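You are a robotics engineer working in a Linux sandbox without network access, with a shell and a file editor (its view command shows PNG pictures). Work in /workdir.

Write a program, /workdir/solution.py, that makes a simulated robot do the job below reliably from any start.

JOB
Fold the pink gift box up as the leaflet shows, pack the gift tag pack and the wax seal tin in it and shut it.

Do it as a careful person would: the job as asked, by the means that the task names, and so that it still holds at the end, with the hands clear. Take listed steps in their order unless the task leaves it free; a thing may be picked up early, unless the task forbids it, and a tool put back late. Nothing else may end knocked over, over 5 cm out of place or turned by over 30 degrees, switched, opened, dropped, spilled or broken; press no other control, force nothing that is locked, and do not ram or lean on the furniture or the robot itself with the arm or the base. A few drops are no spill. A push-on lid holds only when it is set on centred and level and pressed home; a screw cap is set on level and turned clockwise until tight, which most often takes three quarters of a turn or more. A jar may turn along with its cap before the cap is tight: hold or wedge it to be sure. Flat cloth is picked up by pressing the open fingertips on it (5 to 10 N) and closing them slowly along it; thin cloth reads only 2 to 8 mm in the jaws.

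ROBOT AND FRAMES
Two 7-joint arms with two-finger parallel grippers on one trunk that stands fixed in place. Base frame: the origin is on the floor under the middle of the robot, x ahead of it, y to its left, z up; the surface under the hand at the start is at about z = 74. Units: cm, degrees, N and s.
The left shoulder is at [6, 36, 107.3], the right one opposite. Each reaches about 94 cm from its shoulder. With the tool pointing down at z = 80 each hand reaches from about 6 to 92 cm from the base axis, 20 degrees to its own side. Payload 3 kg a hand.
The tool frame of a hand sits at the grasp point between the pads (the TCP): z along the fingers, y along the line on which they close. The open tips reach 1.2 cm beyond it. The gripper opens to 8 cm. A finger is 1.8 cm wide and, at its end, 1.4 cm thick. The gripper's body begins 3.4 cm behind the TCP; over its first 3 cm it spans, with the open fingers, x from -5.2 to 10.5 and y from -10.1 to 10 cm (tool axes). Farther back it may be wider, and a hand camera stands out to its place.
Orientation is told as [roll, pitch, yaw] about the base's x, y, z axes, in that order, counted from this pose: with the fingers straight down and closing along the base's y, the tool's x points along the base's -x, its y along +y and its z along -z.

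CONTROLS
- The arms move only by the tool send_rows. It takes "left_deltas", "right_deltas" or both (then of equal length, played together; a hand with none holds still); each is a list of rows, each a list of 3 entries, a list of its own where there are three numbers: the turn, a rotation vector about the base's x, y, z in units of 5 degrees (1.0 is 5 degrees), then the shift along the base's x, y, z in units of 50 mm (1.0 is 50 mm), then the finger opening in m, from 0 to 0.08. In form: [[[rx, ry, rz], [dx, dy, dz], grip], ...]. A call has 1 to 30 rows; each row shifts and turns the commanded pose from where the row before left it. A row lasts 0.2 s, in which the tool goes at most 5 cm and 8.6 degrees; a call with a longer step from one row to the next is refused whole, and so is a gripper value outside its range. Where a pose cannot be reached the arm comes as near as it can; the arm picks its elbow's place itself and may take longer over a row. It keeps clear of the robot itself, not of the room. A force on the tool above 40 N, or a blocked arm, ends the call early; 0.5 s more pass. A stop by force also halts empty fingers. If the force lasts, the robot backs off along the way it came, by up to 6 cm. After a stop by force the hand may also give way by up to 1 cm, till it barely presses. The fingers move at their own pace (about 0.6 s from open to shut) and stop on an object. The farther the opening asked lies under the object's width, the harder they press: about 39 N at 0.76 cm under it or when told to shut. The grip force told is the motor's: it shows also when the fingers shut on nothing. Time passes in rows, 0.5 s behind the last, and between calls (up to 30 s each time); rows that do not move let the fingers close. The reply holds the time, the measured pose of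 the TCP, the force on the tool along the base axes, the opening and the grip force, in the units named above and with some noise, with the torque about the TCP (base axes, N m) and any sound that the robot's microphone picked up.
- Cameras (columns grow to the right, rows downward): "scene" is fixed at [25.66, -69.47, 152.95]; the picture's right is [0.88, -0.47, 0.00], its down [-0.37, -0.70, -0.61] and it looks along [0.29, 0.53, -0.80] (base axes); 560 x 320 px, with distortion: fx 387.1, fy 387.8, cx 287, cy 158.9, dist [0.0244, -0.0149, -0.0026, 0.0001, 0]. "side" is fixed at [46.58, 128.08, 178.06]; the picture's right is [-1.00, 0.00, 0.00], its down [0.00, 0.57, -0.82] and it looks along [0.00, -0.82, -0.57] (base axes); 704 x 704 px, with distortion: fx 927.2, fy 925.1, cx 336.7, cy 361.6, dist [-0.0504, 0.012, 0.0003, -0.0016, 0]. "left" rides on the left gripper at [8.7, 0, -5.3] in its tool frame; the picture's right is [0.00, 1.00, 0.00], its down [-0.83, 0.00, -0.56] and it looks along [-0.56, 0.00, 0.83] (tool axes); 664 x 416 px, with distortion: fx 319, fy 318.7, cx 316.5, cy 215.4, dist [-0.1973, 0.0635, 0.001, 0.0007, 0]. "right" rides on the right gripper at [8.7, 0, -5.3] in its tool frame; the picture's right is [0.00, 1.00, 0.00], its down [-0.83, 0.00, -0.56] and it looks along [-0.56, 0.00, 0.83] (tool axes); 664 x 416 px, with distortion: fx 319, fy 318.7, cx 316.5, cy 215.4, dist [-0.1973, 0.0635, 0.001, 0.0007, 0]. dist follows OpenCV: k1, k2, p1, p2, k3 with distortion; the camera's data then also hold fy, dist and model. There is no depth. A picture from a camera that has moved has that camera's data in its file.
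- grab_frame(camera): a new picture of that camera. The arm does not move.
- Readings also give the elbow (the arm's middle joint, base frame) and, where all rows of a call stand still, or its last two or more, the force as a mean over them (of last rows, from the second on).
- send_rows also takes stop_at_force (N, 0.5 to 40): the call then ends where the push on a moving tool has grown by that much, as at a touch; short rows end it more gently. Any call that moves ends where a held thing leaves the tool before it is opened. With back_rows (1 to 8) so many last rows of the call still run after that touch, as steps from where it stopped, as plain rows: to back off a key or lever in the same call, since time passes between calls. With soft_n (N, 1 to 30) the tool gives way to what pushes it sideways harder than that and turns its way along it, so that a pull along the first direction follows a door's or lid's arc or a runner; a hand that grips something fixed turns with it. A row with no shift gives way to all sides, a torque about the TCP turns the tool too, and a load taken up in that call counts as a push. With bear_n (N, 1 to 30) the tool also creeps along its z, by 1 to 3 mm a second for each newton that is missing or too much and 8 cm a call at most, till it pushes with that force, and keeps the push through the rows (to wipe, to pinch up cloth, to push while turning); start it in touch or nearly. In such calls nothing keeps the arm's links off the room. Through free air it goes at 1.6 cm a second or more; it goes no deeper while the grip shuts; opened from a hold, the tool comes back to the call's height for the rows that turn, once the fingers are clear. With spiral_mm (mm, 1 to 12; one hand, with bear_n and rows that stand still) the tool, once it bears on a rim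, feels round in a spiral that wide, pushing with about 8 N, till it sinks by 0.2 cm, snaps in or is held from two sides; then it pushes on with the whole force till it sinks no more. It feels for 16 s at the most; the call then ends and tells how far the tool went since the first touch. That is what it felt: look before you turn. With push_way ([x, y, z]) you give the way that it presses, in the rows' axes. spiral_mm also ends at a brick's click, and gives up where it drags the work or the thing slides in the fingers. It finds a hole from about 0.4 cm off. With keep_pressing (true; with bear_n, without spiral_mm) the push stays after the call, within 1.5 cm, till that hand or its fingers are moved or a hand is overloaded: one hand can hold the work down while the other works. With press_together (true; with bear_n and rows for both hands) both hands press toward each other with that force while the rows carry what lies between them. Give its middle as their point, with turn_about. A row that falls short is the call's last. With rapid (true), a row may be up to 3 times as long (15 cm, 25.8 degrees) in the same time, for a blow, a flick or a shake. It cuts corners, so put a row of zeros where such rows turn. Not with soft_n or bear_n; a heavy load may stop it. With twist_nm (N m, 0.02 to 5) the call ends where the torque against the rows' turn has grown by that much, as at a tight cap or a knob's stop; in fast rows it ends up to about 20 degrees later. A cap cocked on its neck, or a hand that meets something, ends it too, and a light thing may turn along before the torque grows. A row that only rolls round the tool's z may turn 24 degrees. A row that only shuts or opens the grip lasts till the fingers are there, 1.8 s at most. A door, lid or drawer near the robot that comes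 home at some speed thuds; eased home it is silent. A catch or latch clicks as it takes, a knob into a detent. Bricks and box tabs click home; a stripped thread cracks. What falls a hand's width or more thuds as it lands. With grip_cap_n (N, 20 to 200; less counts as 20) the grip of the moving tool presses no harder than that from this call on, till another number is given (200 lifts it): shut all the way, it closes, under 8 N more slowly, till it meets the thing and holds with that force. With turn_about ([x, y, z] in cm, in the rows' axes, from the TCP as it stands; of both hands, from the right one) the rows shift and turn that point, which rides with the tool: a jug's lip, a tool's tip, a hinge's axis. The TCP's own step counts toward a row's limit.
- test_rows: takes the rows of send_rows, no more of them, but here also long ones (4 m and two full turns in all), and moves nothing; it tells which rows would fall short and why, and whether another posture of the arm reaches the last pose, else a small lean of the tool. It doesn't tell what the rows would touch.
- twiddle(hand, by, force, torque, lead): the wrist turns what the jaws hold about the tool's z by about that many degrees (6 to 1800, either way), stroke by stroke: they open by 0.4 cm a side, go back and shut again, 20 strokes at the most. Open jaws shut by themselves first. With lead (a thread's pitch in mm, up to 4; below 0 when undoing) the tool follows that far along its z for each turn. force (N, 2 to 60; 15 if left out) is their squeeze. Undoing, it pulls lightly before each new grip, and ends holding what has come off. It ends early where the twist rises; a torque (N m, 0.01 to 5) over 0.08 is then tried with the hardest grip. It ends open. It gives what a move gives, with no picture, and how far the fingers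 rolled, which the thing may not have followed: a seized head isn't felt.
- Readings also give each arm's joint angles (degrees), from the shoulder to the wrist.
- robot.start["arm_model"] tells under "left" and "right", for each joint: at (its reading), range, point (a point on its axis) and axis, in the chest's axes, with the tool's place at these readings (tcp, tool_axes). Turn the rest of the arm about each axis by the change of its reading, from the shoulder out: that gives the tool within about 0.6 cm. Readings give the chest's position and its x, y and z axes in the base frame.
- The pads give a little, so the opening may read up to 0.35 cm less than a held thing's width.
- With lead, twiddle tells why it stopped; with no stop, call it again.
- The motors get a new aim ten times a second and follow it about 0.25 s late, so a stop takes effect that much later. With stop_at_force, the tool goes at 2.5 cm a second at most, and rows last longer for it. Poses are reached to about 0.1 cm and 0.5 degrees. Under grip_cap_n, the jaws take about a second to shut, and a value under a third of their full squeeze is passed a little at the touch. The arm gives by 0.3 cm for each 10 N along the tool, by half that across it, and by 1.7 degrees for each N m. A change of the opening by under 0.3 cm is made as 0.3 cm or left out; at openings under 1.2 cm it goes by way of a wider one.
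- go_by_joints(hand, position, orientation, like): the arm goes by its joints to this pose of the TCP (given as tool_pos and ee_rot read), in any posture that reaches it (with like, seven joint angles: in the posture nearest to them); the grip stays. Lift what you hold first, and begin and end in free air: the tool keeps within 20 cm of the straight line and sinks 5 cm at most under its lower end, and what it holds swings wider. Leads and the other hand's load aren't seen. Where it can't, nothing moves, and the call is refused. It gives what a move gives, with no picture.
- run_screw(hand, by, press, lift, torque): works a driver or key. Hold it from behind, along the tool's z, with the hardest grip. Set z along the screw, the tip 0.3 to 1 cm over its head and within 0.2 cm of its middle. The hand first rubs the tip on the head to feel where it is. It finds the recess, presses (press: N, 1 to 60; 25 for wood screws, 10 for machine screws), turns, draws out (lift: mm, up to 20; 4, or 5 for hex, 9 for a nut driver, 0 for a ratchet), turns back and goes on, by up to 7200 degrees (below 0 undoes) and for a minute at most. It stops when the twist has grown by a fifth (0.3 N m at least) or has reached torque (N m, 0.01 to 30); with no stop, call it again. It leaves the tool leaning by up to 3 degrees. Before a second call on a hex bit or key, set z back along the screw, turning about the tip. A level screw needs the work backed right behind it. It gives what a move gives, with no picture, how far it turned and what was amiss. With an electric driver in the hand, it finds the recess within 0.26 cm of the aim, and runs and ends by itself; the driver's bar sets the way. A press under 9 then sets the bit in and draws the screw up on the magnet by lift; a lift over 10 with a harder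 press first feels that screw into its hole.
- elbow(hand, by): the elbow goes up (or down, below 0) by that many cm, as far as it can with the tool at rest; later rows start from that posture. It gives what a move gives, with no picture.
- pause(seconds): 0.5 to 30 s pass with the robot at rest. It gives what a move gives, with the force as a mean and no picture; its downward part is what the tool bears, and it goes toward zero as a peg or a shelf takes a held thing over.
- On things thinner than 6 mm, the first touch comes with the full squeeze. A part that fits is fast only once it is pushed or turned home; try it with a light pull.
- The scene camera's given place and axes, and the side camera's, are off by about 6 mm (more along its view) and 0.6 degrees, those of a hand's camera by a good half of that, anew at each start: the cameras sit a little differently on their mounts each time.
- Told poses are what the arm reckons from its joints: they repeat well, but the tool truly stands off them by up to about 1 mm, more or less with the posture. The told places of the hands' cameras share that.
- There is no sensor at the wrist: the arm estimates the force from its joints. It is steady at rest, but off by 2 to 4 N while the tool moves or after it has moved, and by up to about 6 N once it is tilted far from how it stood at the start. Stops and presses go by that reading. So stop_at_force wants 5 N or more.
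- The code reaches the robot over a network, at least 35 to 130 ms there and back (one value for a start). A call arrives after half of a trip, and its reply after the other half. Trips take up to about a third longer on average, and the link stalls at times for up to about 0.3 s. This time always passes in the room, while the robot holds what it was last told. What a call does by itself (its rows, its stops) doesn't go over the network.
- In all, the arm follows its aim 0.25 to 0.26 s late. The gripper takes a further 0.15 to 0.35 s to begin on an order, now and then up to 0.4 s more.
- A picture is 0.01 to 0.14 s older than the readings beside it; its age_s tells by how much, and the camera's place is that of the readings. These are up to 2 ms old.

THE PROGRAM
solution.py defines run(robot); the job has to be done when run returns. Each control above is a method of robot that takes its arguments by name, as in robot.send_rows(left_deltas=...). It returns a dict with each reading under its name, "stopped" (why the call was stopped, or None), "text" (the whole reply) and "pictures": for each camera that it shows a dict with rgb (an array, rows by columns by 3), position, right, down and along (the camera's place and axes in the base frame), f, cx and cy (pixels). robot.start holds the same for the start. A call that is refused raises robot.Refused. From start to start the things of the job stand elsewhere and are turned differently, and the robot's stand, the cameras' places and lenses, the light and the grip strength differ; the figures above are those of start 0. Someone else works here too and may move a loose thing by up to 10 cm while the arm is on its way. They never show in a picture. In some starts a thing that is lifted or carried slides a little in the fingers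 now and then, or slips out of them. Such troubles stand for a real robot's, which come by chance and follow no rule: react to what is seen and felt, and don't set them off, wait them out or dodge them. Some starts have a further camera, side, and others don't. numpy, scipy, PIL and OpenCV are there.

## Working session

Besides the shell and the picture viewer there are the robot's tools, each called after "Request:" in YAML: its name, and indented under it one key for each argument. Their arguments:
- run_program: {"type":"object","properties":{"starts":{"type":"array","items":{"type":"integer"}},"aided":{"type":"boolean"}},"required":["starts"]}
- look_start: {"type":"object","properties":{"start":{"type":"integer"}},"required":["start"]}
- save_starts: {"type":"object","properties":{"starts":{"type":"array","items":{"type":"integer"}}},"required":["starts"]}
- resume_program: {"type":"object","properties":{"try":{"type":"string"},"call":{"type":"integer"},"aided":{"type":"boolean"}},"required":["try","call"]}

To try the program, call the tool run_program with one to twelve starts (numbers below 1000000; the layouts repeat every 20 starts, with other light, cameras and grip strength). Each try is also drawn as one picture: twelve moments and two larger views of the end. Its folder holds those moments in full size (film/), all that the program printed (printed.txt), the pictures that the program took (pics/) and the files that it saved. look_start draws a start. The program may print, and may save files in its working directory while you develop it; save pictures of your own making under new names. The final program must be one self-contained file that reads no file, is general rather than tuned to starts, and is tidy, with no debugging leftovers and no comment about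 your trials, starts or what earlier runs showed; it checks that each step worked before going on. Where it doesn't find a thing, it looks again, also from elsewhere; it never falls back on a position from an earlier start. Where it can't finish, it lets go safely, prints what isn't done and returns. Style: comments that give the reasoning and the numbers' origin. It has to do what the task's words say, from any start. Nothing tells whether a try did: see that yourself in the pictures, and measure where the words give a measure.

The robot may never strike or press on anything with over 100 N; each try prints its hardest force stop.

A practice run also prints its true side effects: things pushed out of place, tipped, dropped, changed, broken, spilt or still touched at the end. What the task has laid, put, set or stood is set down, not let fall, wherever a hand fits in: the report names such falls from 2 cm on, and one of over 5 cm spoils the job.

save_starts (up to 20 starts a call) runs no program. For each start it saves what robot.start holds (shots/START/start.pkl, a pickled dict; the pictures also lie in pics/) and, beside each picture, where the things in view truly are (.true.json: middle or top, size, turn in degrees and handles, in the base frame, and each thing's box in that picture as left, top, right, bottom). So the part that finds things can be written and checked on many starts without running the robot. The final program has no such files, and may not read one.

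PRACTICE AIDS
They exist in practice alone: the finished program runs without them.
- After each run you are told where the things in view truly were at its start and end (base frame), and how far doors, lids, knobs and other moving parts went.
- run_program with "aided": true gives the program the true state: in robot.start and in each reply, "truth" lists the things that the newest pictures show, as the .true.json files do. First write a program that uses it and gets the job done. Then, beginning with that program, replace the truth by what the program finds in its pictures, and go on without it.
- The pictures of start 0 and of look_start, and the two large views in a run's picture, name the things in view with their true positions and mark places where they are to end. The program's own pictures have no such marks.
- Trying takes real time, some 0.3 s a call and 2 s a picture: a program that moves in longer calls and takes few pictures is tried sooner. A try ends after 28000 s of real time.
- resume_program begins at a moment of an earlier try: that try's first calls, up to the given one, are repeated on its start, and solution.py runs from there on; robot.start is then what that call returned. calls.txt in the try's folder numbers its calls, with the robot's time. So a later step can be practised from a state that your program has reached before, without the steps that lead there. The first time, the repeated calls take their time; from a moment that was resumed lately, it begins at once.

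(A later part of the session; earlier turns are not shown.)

View /workdir/tmp/scenes0.png

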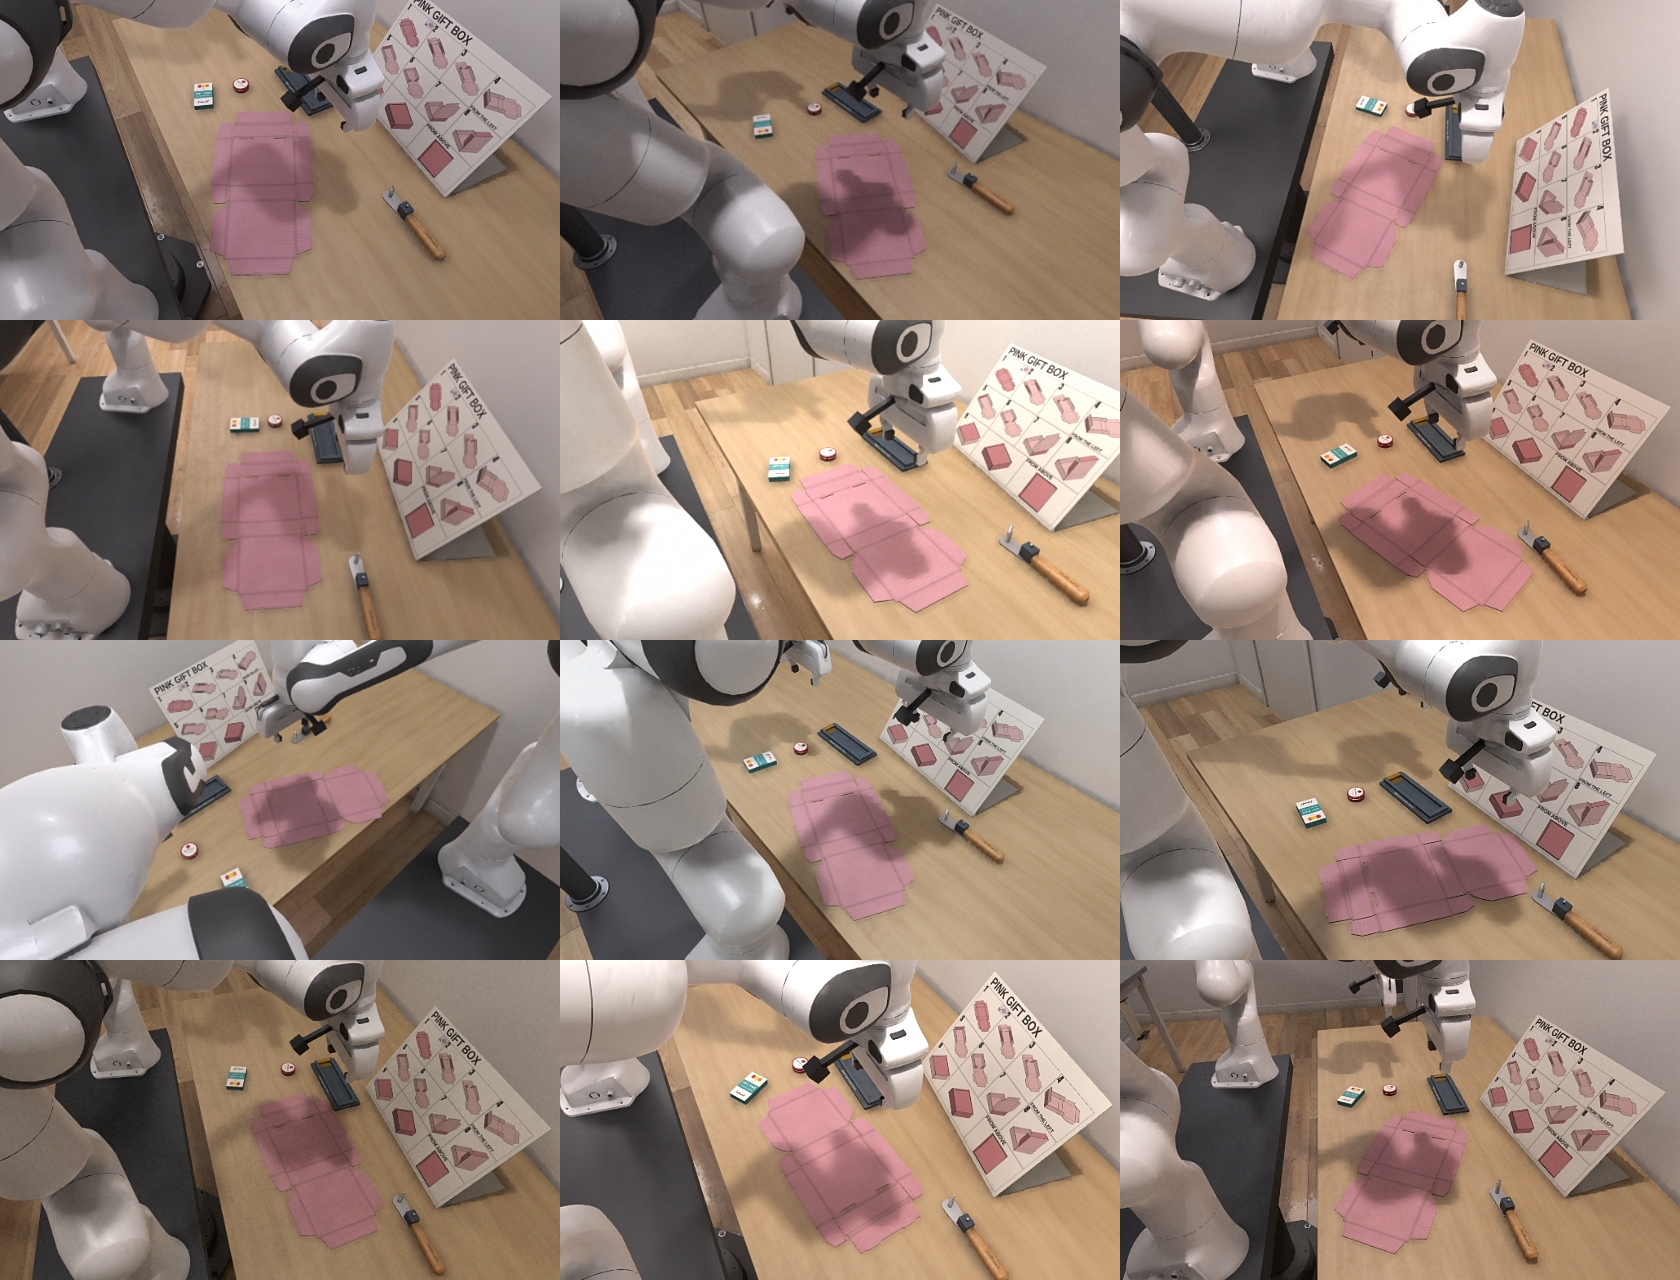

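View /workdir/tmp/scenes1.png

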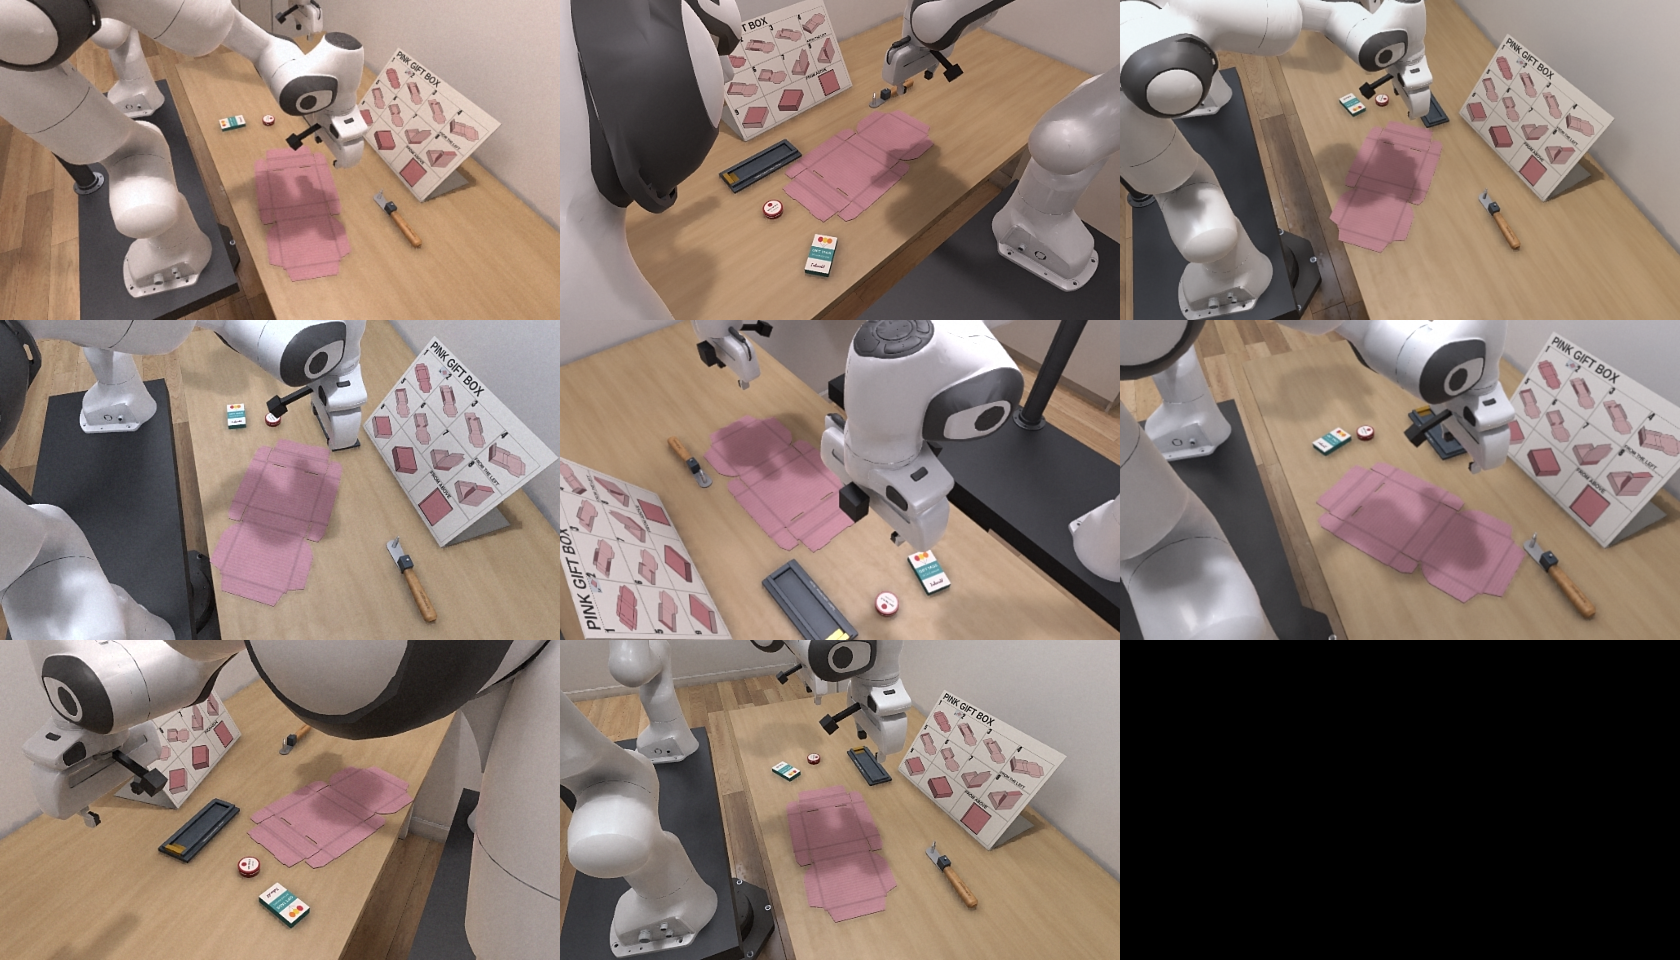

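```bash
cd /workdir; python3 -c "
import json,glob
for s in (4,16,9,3):
    T={}
    for f in glob.glob(f'shots/{s}/pics/*.true.json'):
        for t in json.load(open(f))['things']: T[t['name']]=t
    for n,t in T.items():
        if 'box' in t: t.pop('box')
        if 'pink' in n: print('    ',t)
    print()
    if s==16: break
"
```

```text
     {'name': 'pink gift box', 'centre': [47.8, -7.8, 74.1], 'size': [16.3, 15.3, 0.3], 'yaw': -180.0, 'tilt': 0, 'foot_top_z': [74.0, 74.3]}
     {'name': 'pink gift box inside', 'top': [47.8, -8.0, 74.3], 'size': [13.6, 11.6], 'yaw': -180.0}
     {'name': 'pink gift box back wall', 'centre': [47.8, -17.6, 74.1], 'moves': 'turns', 'axis': [-1.0, -0.01, 0.0], 'pivot': [47.8, -15.4, 74.1], 'now': -0.0, 'shut_open': [90.0, 0.0]}
     {'name': 'pink gift box lid', 'centre': [47.9, -26.9, 74.1], 'moves': 'turns', 'axis': [-1.0, -0.01, 0.0], 'pivot': [47.8, -19.7, 74.1], 'now': 0.0, 'shut_open': [90.0, 0.0]}
     {'name': 'pink gift box left back ear', 'centre': [58.1, -17.5, 74.1], 'handles': [[57.3, -19.3, 74.1]], 'moves': 'turns', 'axis': [-1.0, -0.01, 0.0], 'pivot': [58.2, -15.0, 74.1], 'now': 0.0, 'shut_open': [90.0, 0.0]}
     {'name': 'pink gift box left lid wing', 'centre': [57.2, -27.1, 74.1], 'handles': [[58.3, -28.1, 74.1]], 'moves': 'turns', 'axis': [0.01, -1.0, 0.0], 'pivot': [55.6, -26.9, 74.1], 'now': 0.0, 'shut_open': [90.0, 0.0]}
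     {'name': 'pink gift box right back ear', 'centre': [37.5, -17.6, 74.1], 'handles': [[38.0, -19.4, 74.1]], 'moves': 'turns', 'axis': [-1.0, -0.01, 0.0], 'pivot': [37.4, -15.2, 74.1], 'now': 0.0, 'shut_open': [90.0, 0.0]}
     {'name': 'pink gift box right lid wing', 'centre': [38.6, -27.3, 74.1], 'handles': [[37.5, -28.2, 74.1]], 'moves': 'turns', 'axis': [-0.01, 1.0, 0.0], 'pivot': [40.2, -27.0, 74.1], 'now': 0.0, 'shut_open': [90.0, 0.0]}
     {'name': 'pink gift box lid flap', 'centre': [48.0, -35.8, 74.1], 'handles': [[48.0, -36.7, 74.1]], 'moves': 'turns', 'axis': [-1.0, -0.01, 0.0], 'pivot': [48.0, -34.0, 74.1], 'now': 0.0, 'shut_open': [90.0, 0.0]}
     {'name': 'pink gift box left side', 'centre': [58.1, -7.7, 74.1], 'moves': 'turns', 'axis': [0.01, -1.0, 0.0], 'pivot': [55.9, -7.7, 74.1], 'now': 0.0, 'shut_open': [90.0, 0.0]}
     {'name': 'pink gift box right side', 'centre': [37.4, -7.9, 74.1], 'moves': 'turns', 'axis': [-0.01, 1.0, 0.0], 'pivot': [39.6, -7.8, 74.1], 'now': 0.0, 'shut_open': [90.0, 0.0]}
     {'name': 'pink gift box front wall', 'centre': [47.7, 2.0, 74.1], 'moves': 'turns', 'axis': [1.0, 0.01, 0.0], 'pivot': [47.7, -0.1, 74.1], 'now': -0.0, 'shut_open': [90.0, 0.0]}
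     {'name': 'pink gift box left front ear', 'centre': [58.0, 2.3, 74.1], 'handles': [[57.1, 4.4, 74.1]], 'moves': 'turns', 'axis': [1.0, 0.01, 0.0], 'pivot': [58.1, -0.4, 74.1], 'now': -0.0, 'shut_open': [90.0, 0.0]}
     {'name': 'pink gift box wall top', 'centre': [47.7, 4.5, 74.1], 'moves': 'turns', 'axis': [1.0, 0.01, 0.0], 'pivot': [47.7, 4.2, 74.1], 'now': -0.0, 'shut_open': [90.0, 0.0]}

     {'name': 'pink gift box', 'centre': [48.4, -22.3, 74.1], 'size': [16.3, 15.3, 0.3], 'yaw': -178.0, 'tilt': 0, 'foot_top_z': [74.0, 74.3]}
     {'name': 'pink gift box inside', 'top': [48.4, -22.5, 74.3], 'size': [13.6, 11.6], 'yaw': -178.0}
     {'name': 'pink gift box lid', 'centre': [48.9, -41.4, 74.1], 'moves': 'turns', 'axis': [-1.0, -0.03, 0.0], 'pivot': [48.7, -34.3, 74.1], 'now': 0.0, 'shut_open': [90.0, 0.0]}
     {'name': 'pink gift box back wall', 'centre': [48.7, -32.1, 74.1], 'moves': 'turns', 'axis': [-1.0, -0.03, 0.0], 'pivot': [48.6, -30.0, 74.1], 'now': -0.0, 'shut_open': [90.0, 0.0]}
     {'name': 'pink gift box left lid wing', 'centre': [58.2, -41.5, 74.1], 'handles': [[59.3, -42.4, 74.1]], 'moves': 'turns', 'axis': [0.03, -1.0, 0.0], 'pivot': [56.6, -41.2, 74.1], 'now': 0.0, 'shut_open': [90.0, 0.0]}
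     {'name': 'pink gift box right lid wing', 'centre': [39.6, -42.0, 74.1], 'handles': [[38.5, -42.9, 74.1]], 'moves': 'turns', 'axis': [-0.03, 1.0, 0.0], 'pivot': [41.2, -41.6, 74.1], 'now': 0.0, 'shut_open': [90.0, 0.0]}
     {'name': 'pink gift box lid flap', 'centre': [49.1, -50.3, 74.1], 'handles': [[49.2, -51.3, 74.1]], 'moves': 'turns', 'axis': [-1.0, -0.03, 0.0], 'pivot': [49.1, -48.6, 74.1], 'now': 0.0, 'shut_open': [90.0, 0.0]}
     {'name': 'pink gift box left back ear', 'centre': [58.9, -31.8, 74.1], 'handles': [[58.1, -33.6, 74.1]], 'moves': 'turns', 'axis': [-1.0, -0.03, 0.0], 'pivot': [59.0, -29.3, 74.1], 'now': 0.0, 'shut_open': [90.0, 0.0]}
     {'name': 'pink gift box right back ear', 'centre': [38.4, -32.3, 74.1], 'handles': [[38.8, -34.1, 74.1]], 'moves': 'turns', 'axis': [-1.0, -0.03, 0.0], 'pivot': [38.2, -29.9, 74.1], 'now': 0.0, 'shut_open': [90.0, 0.0]}
     {'name': 'pink gift box left side', 'centre': [58.7, -22.0, 74.1], 'moves': 'turns', 'axis': [0.03, -1.0, 0.0], 'pivot': [56.5, -22.1, 74.1], 'now': 0.0, 'shut_open': [90.0, 0.0]}
     {'name': 'pink gift box right side', 'centre': [38.1, -22.6, 74.1], 'moves': 'turns', 'axis': [-0.03, 1.0, 0.0], 'pivot': [40.3, -22.5, 74.1], 'now': 0.0, 'shut_open': [90.0, 0.0]}
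     {'name': 'pink gift box front wall', 'centre': [48.1, -12.5, 74.1], 'moves': 'turns', 'axis': [1.0, 0.03, 0.0], 'pivot': [48.2, -14.6, 74.1], 'now': -0.0, 'shut_open': [90.0, 0.0]}
```

```bash
cd /workdir; cat > lib0.py <<'EOF'
import numpy as np, cv2, pickle
from scipy.spatial.transform import Rotation as Rot
R0=np.diag([-1.,1,-1])
def rot_of(rpy): return Rot.from_euler('xyz',rpy,degrees=True).as_matrix()@R0
def rpy_of(R): return Rot.from_matrix(R@R0).as_euler('xyz',degrees=True)
def Rz(a): return Rot.from_euler('z',a,degrees=True).as_matrix()
def Ry(a): return Rot.from_euler('y',a,degrees=True).as_matrix()
def Rx(a): return Rot.from_euler('x',a,degrees=True).as_matrix()
class B:
    def __init__(s,robot):
        s.r=robot; s.last=robot.start; s.g={h:s.last[h+'_opening']/100 for h in('left','right')}
    def pose(s,h): return np.array(s.last[h+'_tool_pos']),rot_of(s.last[h+'_ee_rot'])
    def move(s,h,p,R=None,g=None,step=4.5,astep=8,**kw):
        p0,R0_=s.pose(h)
        if R is None:R=R0_
        if g is not None: s.g[h]=g/100
        d=np.array(p)-p0; rv=Rot.from_matrix(R@R0_.T).as_rotvec(degrees=True)
        n=int(max(1,np.ceil(np.linalg.norm(d)/step),np.ceil(np.linalg.norm(rv)/astep)))
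        rows=[[list(rv/n/5),list(d/n/5),min(.08,s.g[h])] for i in range(n)]
        for i in range(0,n,30):
            s.last=s.r.send_rows(**{h+'_deltas':rows[i:i+30]},**kw)
            if s.last['stopped']: print('stopped',s.last['stopped']);break
        return s.last
    def pic(s,c,name):
        r=s.r.grab_frame(camera=c)
        pickle.dump(r['pictures'][c],open(name+'.pkl','wb'))
        cv2.imwrite(name+'.png',r['pictures'][c]['rgb'][:,:,::-1])
        return r
CAM=np.array([8.7,0,-5.3])
EOF
cat lib0.py > solution.py; cat >> solution.py <<'EOF'
def run(robot):
    b=B(robot)
    r=b.move('left',[45,35,105])
    print(r['text']); print(r.keys(), r['pictures'].keys())
    # top views of the blank
    R=Ry(34)@R0
    for i,(c,h) in enumerate([((47.8,-14),38),((47.8,2),20),((47.8,-14),20),((47.8,-29),20),((56,0),13),((56,-16),13),((56,-31),13)]):
        p=np.array([c[0],c[1],74+h])-R@CAM
        r=b.move('right',p,R)
        print(p,r['right_tool_pos'],r['right_ee_rot'])
        r=b.pic('right',f'top{i}')
    print(r['text'])
    b.move('right',[50,-15,100],R0)
    R=Ry(-20)@R0
    for i,c in enumerate([(60,-13,103),(70,-4,104),(70,-22,104),(66,-4,96),(66,-22,96)]):
        p=np.array(c)-R@CAM
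        r=b.move('right',p,R)
        print(p,r['right_tool_pos'],r['right_ee_rot'])
        r=b.pic('right',f'leaf{i}')
        if i==0: break
EOF
```

```text
(no output)
```

Request:
run_program:
  starts: [4]
  aided: true

```text
start 4: the program ran to its end; ended at 18 s after 18 calls; force stops 0; side effects: none; picture: runs/002_start4/film.png
truly, at the start (base frame, cm): pink gift box middle [47.8, -7.8, 74.1], turned -180.0 degrees; gift tag pack middle [37.2, 15.1, 74.8], turned -24.0 degrees; pink gift box inside top [47.8, -8.0, 74.3], turned -180.0 degrees; wax seal tin middle [51.5, 15.2, 74.8], turned -75.0 degrees; pink gift box back wall middle [47.8, -17.6, 74.1], turned to -0.0 degrees (shut 90.0, open 0.0); pink gift box lid middle [47.9, -26.9, 74.1], turned to 0.0 degrees (shut 90.0, open 0.0); pink gift box left back ear middle [58.1, -17.5, 74.1], turned to 0.0 degrees (shut 90.0, open 0.0); pink gift box left lid wing middle [57.2, -27.1, 74.1], turned to 0.0 degrees (shut 90.0, open 0.0); pink gift box right back ear middle [37.5, -17.6, 74.1], turned to 0.0 degrees (shut 90.0, open 0.0); pink gift box right lid wing middle [38.6, -27.3, 74.1], turned to 0.0 degrees (shut 90.0, open 0.0); pink gift box lid flap middle [48.0, -35.8, 74.1], turned to 0.0 degrees (shut 90.0, open 0.0); pink gift box left side middle [58.1, -7.7, 74.1], turned to 0.0 degrees (shut 90.0, open 0.0); pink gift box right side middle [37.4, -7.9, 74.1], turned to 0.0 degrees (shut 90.0, open 0.0); pink gift box front wall middle [47.7, 2.0, 74.1], turned to -0.0 degrees (shut 90.0, open 0.0); pink gift box left front ear middle [58.0, 2.3, 74.1], turned to -0.0 degrees (shut 90.0, open 0.0); pink gift box wall top middle [47.7, 4.5, 74.1], turned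 to -0.0 degrees (shut 90.0, open 0.0)
truly, at the end (base frame, cm): pink gift box middle [47.8, -7.8, 74.1], turned -180.0 degrees; gift tag pack middle [37.2, 15.1, 74.8], turned -24.0 degrees; pink gift box inside top [47.8, -8.0, 74.3], turned -180.0 degrees; wax seal tin middle [51.5, 15.2, 74.8], turned -75.0 degrees; gift box leaflet middle [92.1, -16.4, 87.3], turned -99.0 degrees; pink gift box left back ear middle [58.1, -17.5, 74.1], turned to 0.0 degrees (shut 90.0, open 0.0); pink gift box left side middle [58.1, -7.7, 74.1], turned to 0.0 degrees (shut 90.0, open 0.0); pink gift box left lid wing middle [57.2, -27.1, 74.1], turned to 0.0 degrees (shut 90.0, open 0.0); pink gift box left front ear middle [58.0, 2.3, 74.1], turned to -0.0 degrees (shut 90.0, open 0.0); iron type holder middle [69.0, 9.0, 75.0], turned -90.0 degrees; pink gift box back wall middle [47.8, -17.6, 74.1], turned to -0.0 degrees (shut 90.0, open 0.0); pink gift box lid middle [47.9, -26.9, 74.1], turned to 0.0 degrees (shut 90.0, open 0.0); pink gift box front wall middle [47.7, 2.0, 74.1], turned to -0.0 degrees (shut 90.0, open 0.0); pink gift box wall top middle [47.7, 4.5, 74.1], turned to -0.0 degrees (shut 90.0, open 0.0); roller handle middle [69.0, -41.1, 76.5], turned -90.0 degrees; pink gift box inner wall middle [47.6, 7.0, 74.1], turned to 0.0 degrees (shut 90.0, open 0.0)
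truly, parts that move: pink gift box back wall turns from 90 (shut) to 0 (open) degrees: -0 at the start, -0 to -0 on the way, -0 at the end; pink gift box lid turns from 90 (shut) to 0 (open) degrees: 0 at the start, 0 to 0 on the way, 0 at the end; pink gift box left back ear turns from 90 (shut) to 0 (open) degrees: 0 at the start, 0 to 0 on the way, 0 at the end; pink gift box left lid wing turns from 90 (shut) to 0 (open) degrees: 0 at the start, 0 to 0 on the way, 0 at the end; pink gift box right back ear turns from 90 (shut) to 0 (open) degrees: 0 at the start, 0 to 0 on the way, 0 at the end; pink gift box right lid wing turns from 90 (shut) to 0 (open) degrees: 0 at the start, 0 to 0 on the way, 0 at the end; pink gift box lid flap turns from 90 (shut) to 0 (open) degrees: 0 at the start, 0 to 0 on the way, 0 at the end; pink gift box left side turns from 90 (shut) to 0 (open) degrees: 0 at the start, 0 to 0 on the way, 0 at the end
time_s: 1.6
left_tool_pos: [44.96, 34.99, 105.03]
left_ee_rot: [0.0, -0.2, 0.1]
left_contact_force: [0.0, -0.4, -0.5]
left_moment: [0.01, -0.07, 0.05]
left_opening: 8.01
left_grasp_force: 0.0
left_joint angles: [2.1, -26.5, -0.5, 148.8, -0.3, 57.5, 1.8]
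left_elbow: [-0.7, 36.29, 139.3]
right_tool_pos: [48.98, -21.04, 97.66]
right_ee_rot: [0.0, 0.1, 0.1]
right_contact_force: [-0.5, -1.0, -0.9]
right_moment: [0.05, -0.04, -0.02]
right_opening: 8.01
right_grasp_force: 0.1
right_joint angles: [13.7, -8.0, 5.5, 143.1, 1.1, 45.0, 18.3]
right_elbow: [9.4, -34.3, 139.69]
left joints allow a turn about the tool's z of: [260.0, -170.0]
chest position: [-0.04, -0.0, 107.3]
chest axes: [[1.0, 0.0002, 0.0002], [-0.0002, 1.0, 0.0], [-0.0002, 0.0, 1.0]]
dict_keys(['stopped', 'text', 'time_s', 'left_tool_pos', 'left_ee_rot', 'left_contact_force', 'left_moment', 'left_opening', 'left_grasp_force', 'left_joint angles', 'left_elbow', 'right_tool_pos', 'right_ee_rot', 'right_contact_force', 'right_moment', 'right_opening', 'right_grasp_force', 'right_joint angles', 'right_elbow', "left joints allow a turn about the tool's z of", 'chest position', 'chest axes', 'truth', 'pictures']) dict_keys([])
[ 52.04890449 -14.         102.74112261] [52.03, -14.04, 102.7] [0.1, 33.9, -0.1]
[52.04890449  2.         84.74112261] [52.05, 2.0, 84.8] [-0.2, 34.2, 0.2]
[ 52.04890449 -14.          84.74112261] [52.0, -14.02, 84.78] [0.4, 34.0, 0.0]
[ 52.04890449 -29.          84.74112261] [52.07, -29.1, 84.78] [-0.3, 33.8, -0.3]
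[60.24890449  0.         77.74112261] [60.2, 0.11, 77.74] [-0.2, 34.2, 0.0]
[ 60.24890449 -16.          77.74112261] [60.32, -15.96, 77.69] [0.3, 34.1, 0.1]
[ 60.24890449 -31.          77.74112261] [60.2, -31.05, 77.71] [0.1, 33.7, 0.1]
taken
[ 69.98803256 -13.         100.99520436] [70.04, -13.04, 100.99] [-0.3, -19.8, -0.2]
```

```bash
cd /workdir; ls runs/002_start4 runs/002_start4/*/; cat runs/002_start4/calls.txt | head; python3 -c "
import cv2
im=cv2.imread('runs/002_start4/leaf0.png'); im=cv2.rotate(im,cv2.ROTATE_180); cv2.imwrite('tmp/l.png',cv2.resize(im,None,fx=2.5,fy=2.5,interpolation=cv2.INTER_CUBIC))"
```

```text
runs/002_start4:
calls.txt
film
film.png
leaf0.pkl
leaf0.png
pics
printed.txt
solution.py
top0.pkl
top0.png
top1.pkl
top1.png
top2.pkl
top2.png
top3.pkl
top3.png
top4.pkl
top4.png
top5.pkl
top5.png
top6.pkl
top6.png

runs/002_start4/film/:
00_0s.png
01_0s.png
02_5s.png
03_5s.png
04_5s.png
05_11s.png
06_11s.png
07_16s.png
08_16s.png
09_16s.png
10_18s.png
11_18s.png

runs/002_start4/pics/:
000_left.json
000_left.png
000_right.json
000_right.png
000_scene.json
000_scene.png
000_side.json
000_side.png
003_right.json
003_right.png
006_right.json
006_right.png
008_right.json
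008_right.png
010_right.json
010_right.png
013_right.json
013_right.png
015_right.json
015_right.png
017_right.json
017_right.png
021_right.json
021_right.png
1 1.6 s send_rows
2 3.4 s send_rows
3 3.5 s grab_frame
4 5.5 s send_rows
5 5.6 s grab_frame
6 7.0 s send_rows
7 7.1 s grab_frame
8 8.5 s send_rows
9 8.7 s grab_frame
10 10.7 s send_rows
```

View /workdir/tmp/l.png

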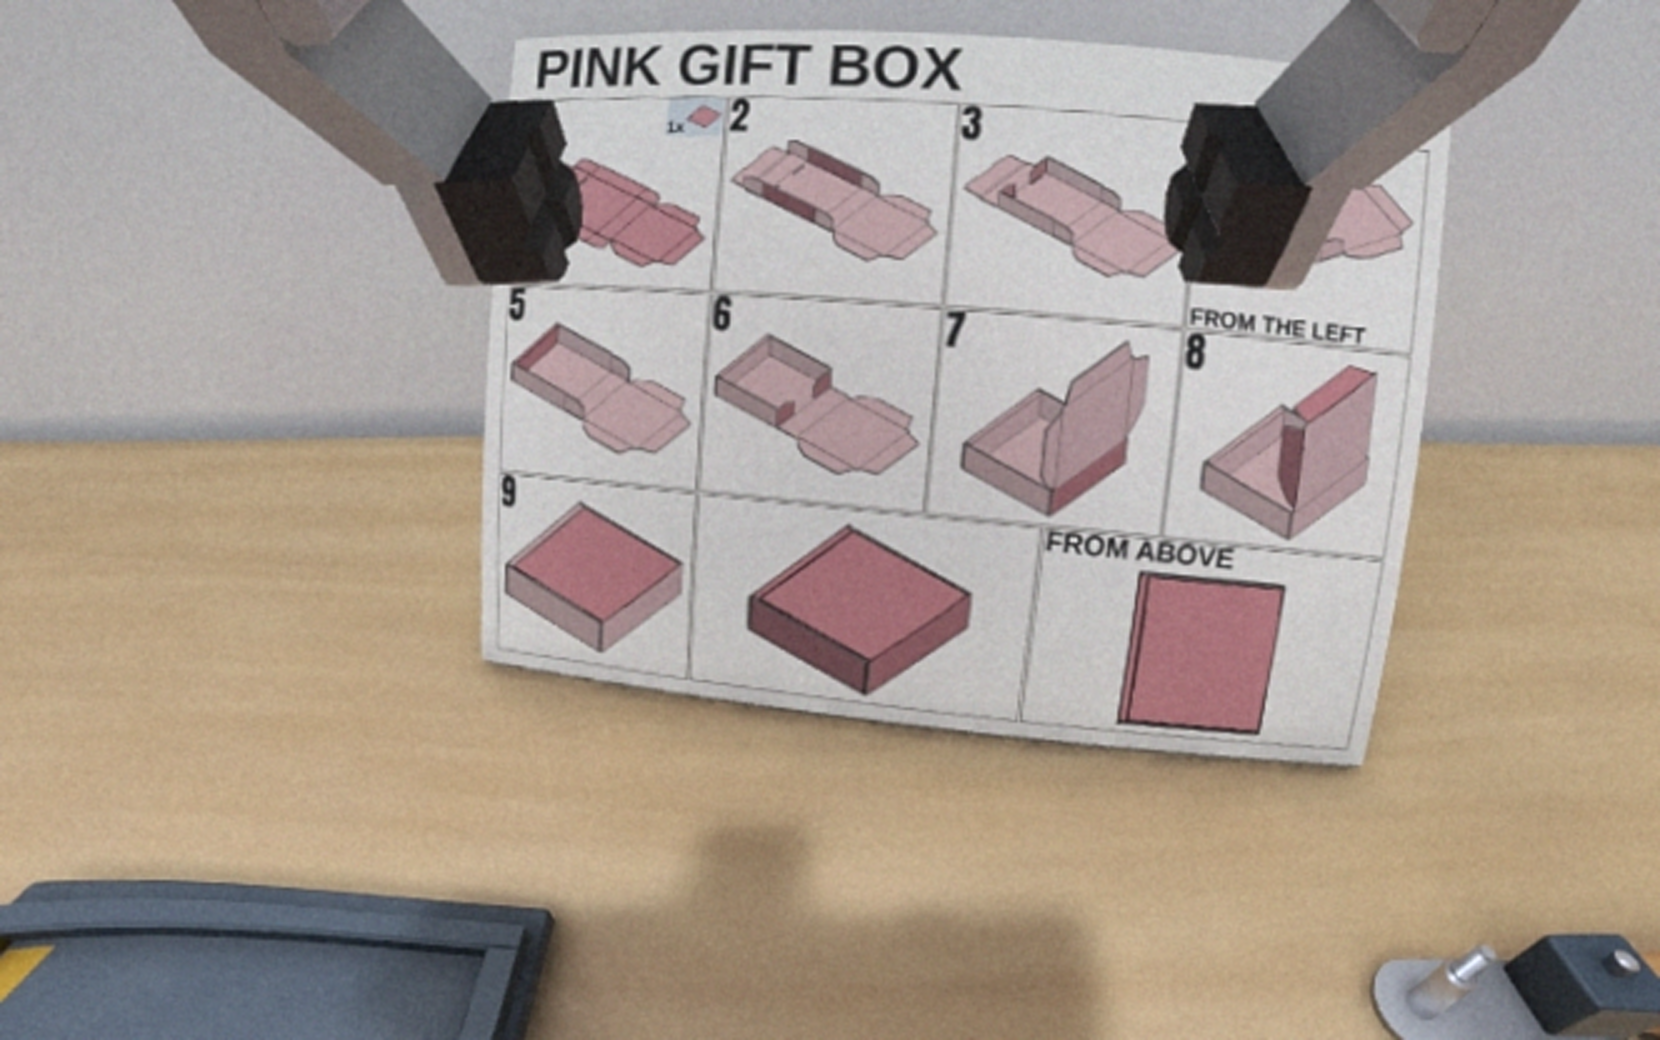

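View /workdir/runs/002_start4/top0.png

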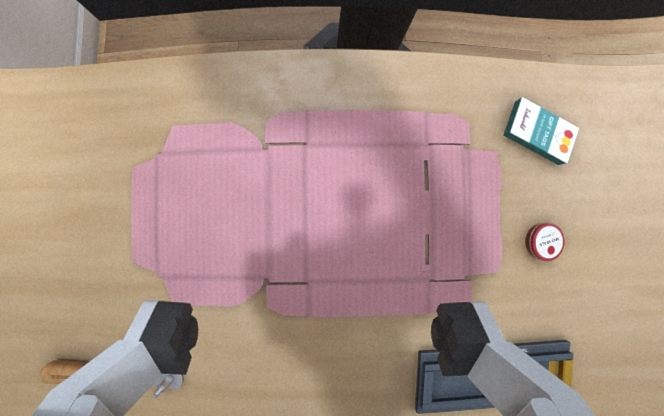

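```bash
cd /workdir; cat > vis.py <<'EOF'
import numpy as np, cv2, pickle, json
def project(pic,P):
    P=np.asarray(P,float); d=P-np.asarray(pic['position'])
    z=d@np.asarray(pic['along']); x=d@np.asarray(pic['right'])/z; y=d@np.asarray(pic['down'])/z
    k1,k2,p1,p2,k3=pic.get('dist',[0]*5); r2=x*x+y*y; f=1+k1*r2+k2*r2*r2+k3*r2**3
    xd=x*f+2*p1*x*y+p2*(r2+2*x*x); yd=y*f+p1*(r2+2*y*y)+2*p2*x*y
    return np.stack([pic['f']*xd+pic['cx'],pic.get('fy',pic['f'])*yd+pic['cy']],-1)
def ortho(pic,c,yaw,xr,yr,z,res):
    # image columns along local y, rows along local x
    xs=np.arange(xr[0],xr[1],res); ys=np.arange(yr[0],yr[1],res)
    Y,X=np.meshgrid(ys,xs); a=np.radians(yaw)
    P=np.stack([c[0]+X*np.cos(a)-Y*np.sin(a),c[1]+X*np.sin(a)+Y*np.cos(a),np.full_like(X,z)],-1)
    uv=project(pic,P).astype(np.float32)
    return cv2.remap(np.ascontiguousarray(pic['rgb'][:,:,::-1]),uv[...,0],uv[...,1],cv2.INTER_CUBIC)
def grid(im,xr,yr,res):
    im=im.copy()
    for x in range(int(np.ceil(xr[0])),int(xr[1])+1):
        r=int(round((x-xr[0])/res)); cv2.line(im,(0,r),(12,r),(0,0,0),1); cv2.putText(im,str(x),(14,r+4),0,.4,(0,0,0))
        for y in range(int(np.ceil(yr[0])),int(yr[1])+1): cv2.circle(im,(int(round((y-yr[0])/res)),r),1,(255,0,0),-1)
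    for y in range(int(np.ceil(yr[0])),int(yr[1])+1):
        c=int(round((y-yr[0])/res)); cv2.line(im,(c,0),(c,12),(0,0,0),1); cv2.putText(im,str(y),(c-6,24),0,.4,(0,0,0))
    return im
EOF
python3 -c "
from vis import *
L=lambda i:pickle.load(open(f'runs/002_start4/top{i}.pkl','rb'))
for i,xr,yr in[(1,(-14,14),(2,19)),(2,(-14,14),(-16,2)),(3,(-14,14),(-32,-10))]:
    im=grid(ortho(L(i),(47.8,-7.8),0.4,xr,yr,74.3,.025),xr,yr,.025); cv2.imwrite(f'tmp/o{i}.png',im)
cv2.imwrite('tmp/o.png',np.hstack([cv2.imread(f'tmp/o{i}.png') for i in (3,1)]))
ims=[cv2.imread(f'runs/002_start4/top{i}.png') for i in (1,4,5,6)]
cv2.imwrite('tmp/p.png',np.vstack([np.hstack(ims[:2]),np.hstack(ims[2:])]))
"
```

```text
(no output)
```

View /workdir/tmp/o.png

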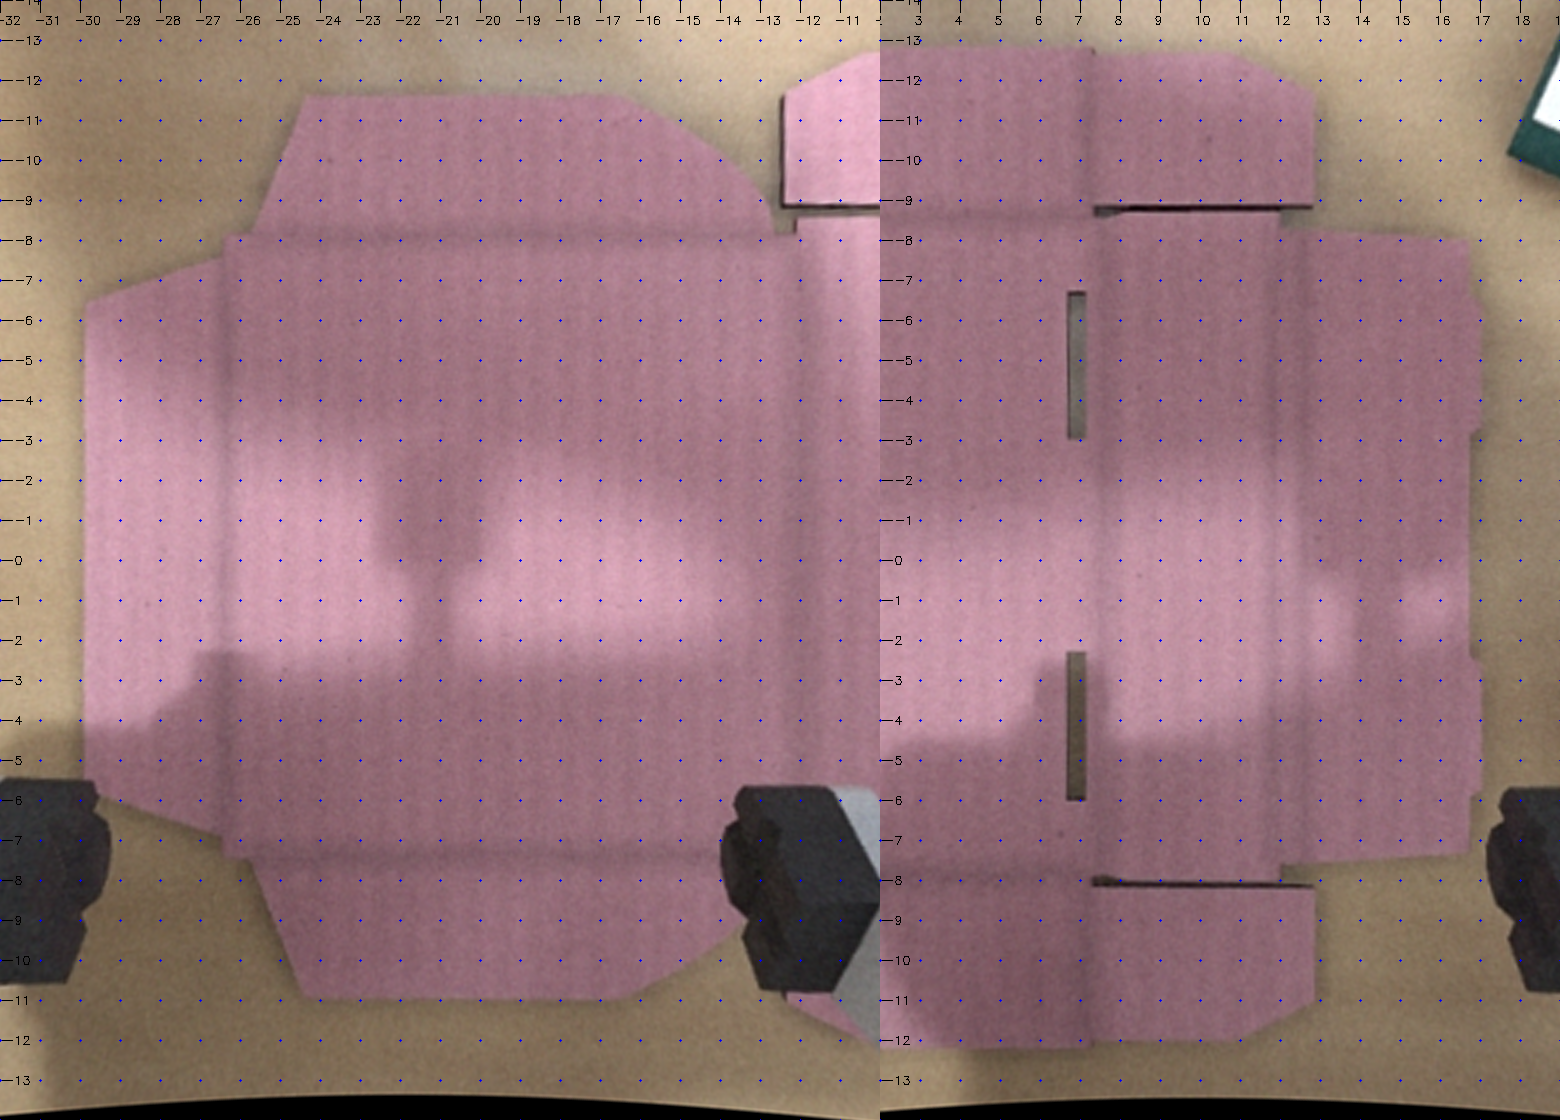

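View /workdir/tmp/p.png

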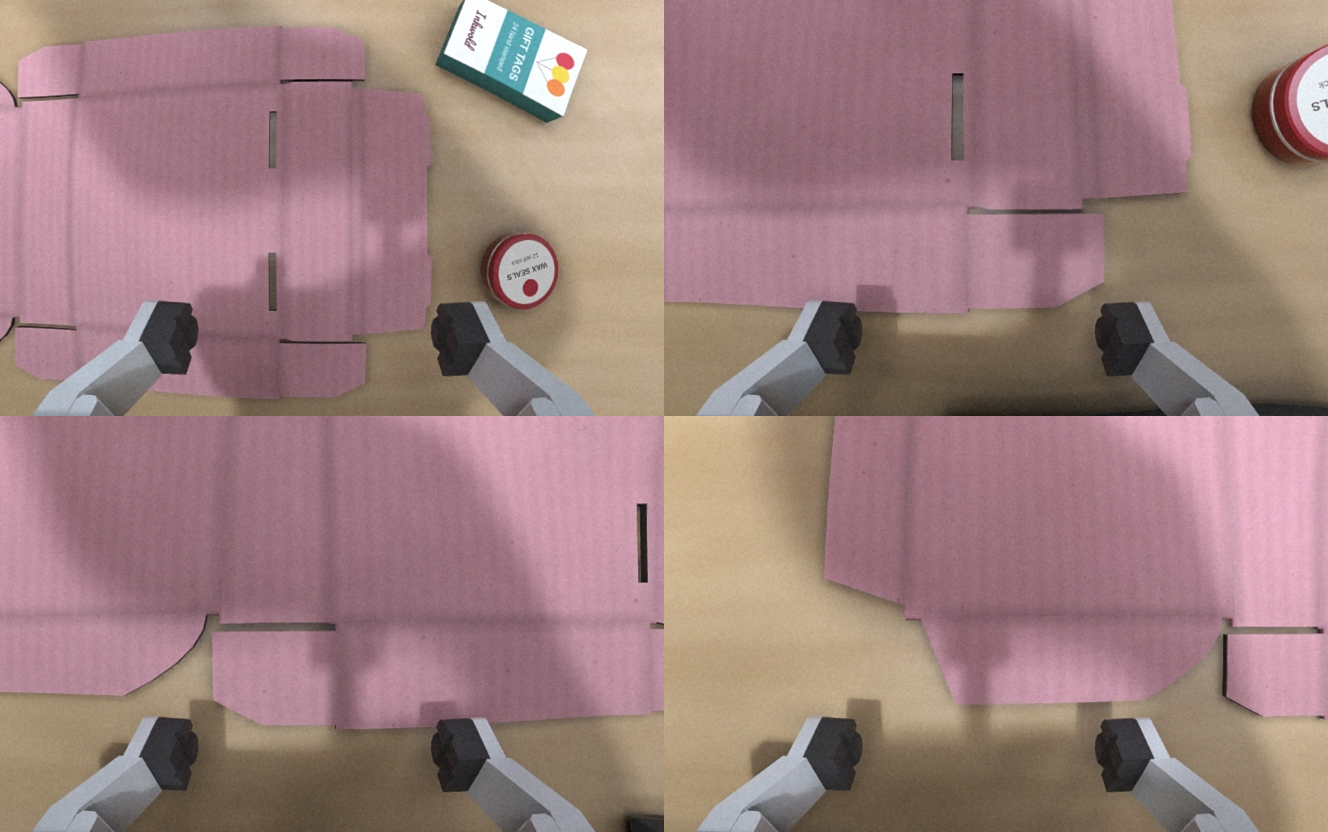

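```bash
cd /workdir; cat lib0.py > solution.py; cat >> solution.py <<'EOF'
def run(robot):
    b=B(robot)
    r=b.move('left',[48,12,95],R0)
    # right camera looking along +y
    R=Rz(90)@Ry(-56)@R0
    p=np.array([48,-8,96])-R@CAM
    b.move('right',[48,-25,95],Rz(90)@R0)
    r=b.move('right',p-[0,6,0],R); print(p,r['right_tool_pos'],r['right_ee_rot'])
    def shot(n):
        b.pic('right',n); pickle.dump({k:v for k,v in b.last.items() if k!='pictures'},open(n+'_st.pkl','wb'))
    shot('a0')
    b.move('left',[48,12,95],Rz(-90)@R0); shot('a1')
    b.move('left',[48,0,96],Rz(-90)@R0,g=3); shot('a2')
    b.move('left',[48,0,96],Rz(-90)@R0,g=0); b.move('left',[48,0,96],Rz(-90)@R0,g=0);shot('a3')
    b.move('left',[48,4,96],R0,g=0); b.move('left',[48,0,96],R0,g=0); shot('a4')
    print(b.last['text'])
EOF
```

```text
(no output)
```

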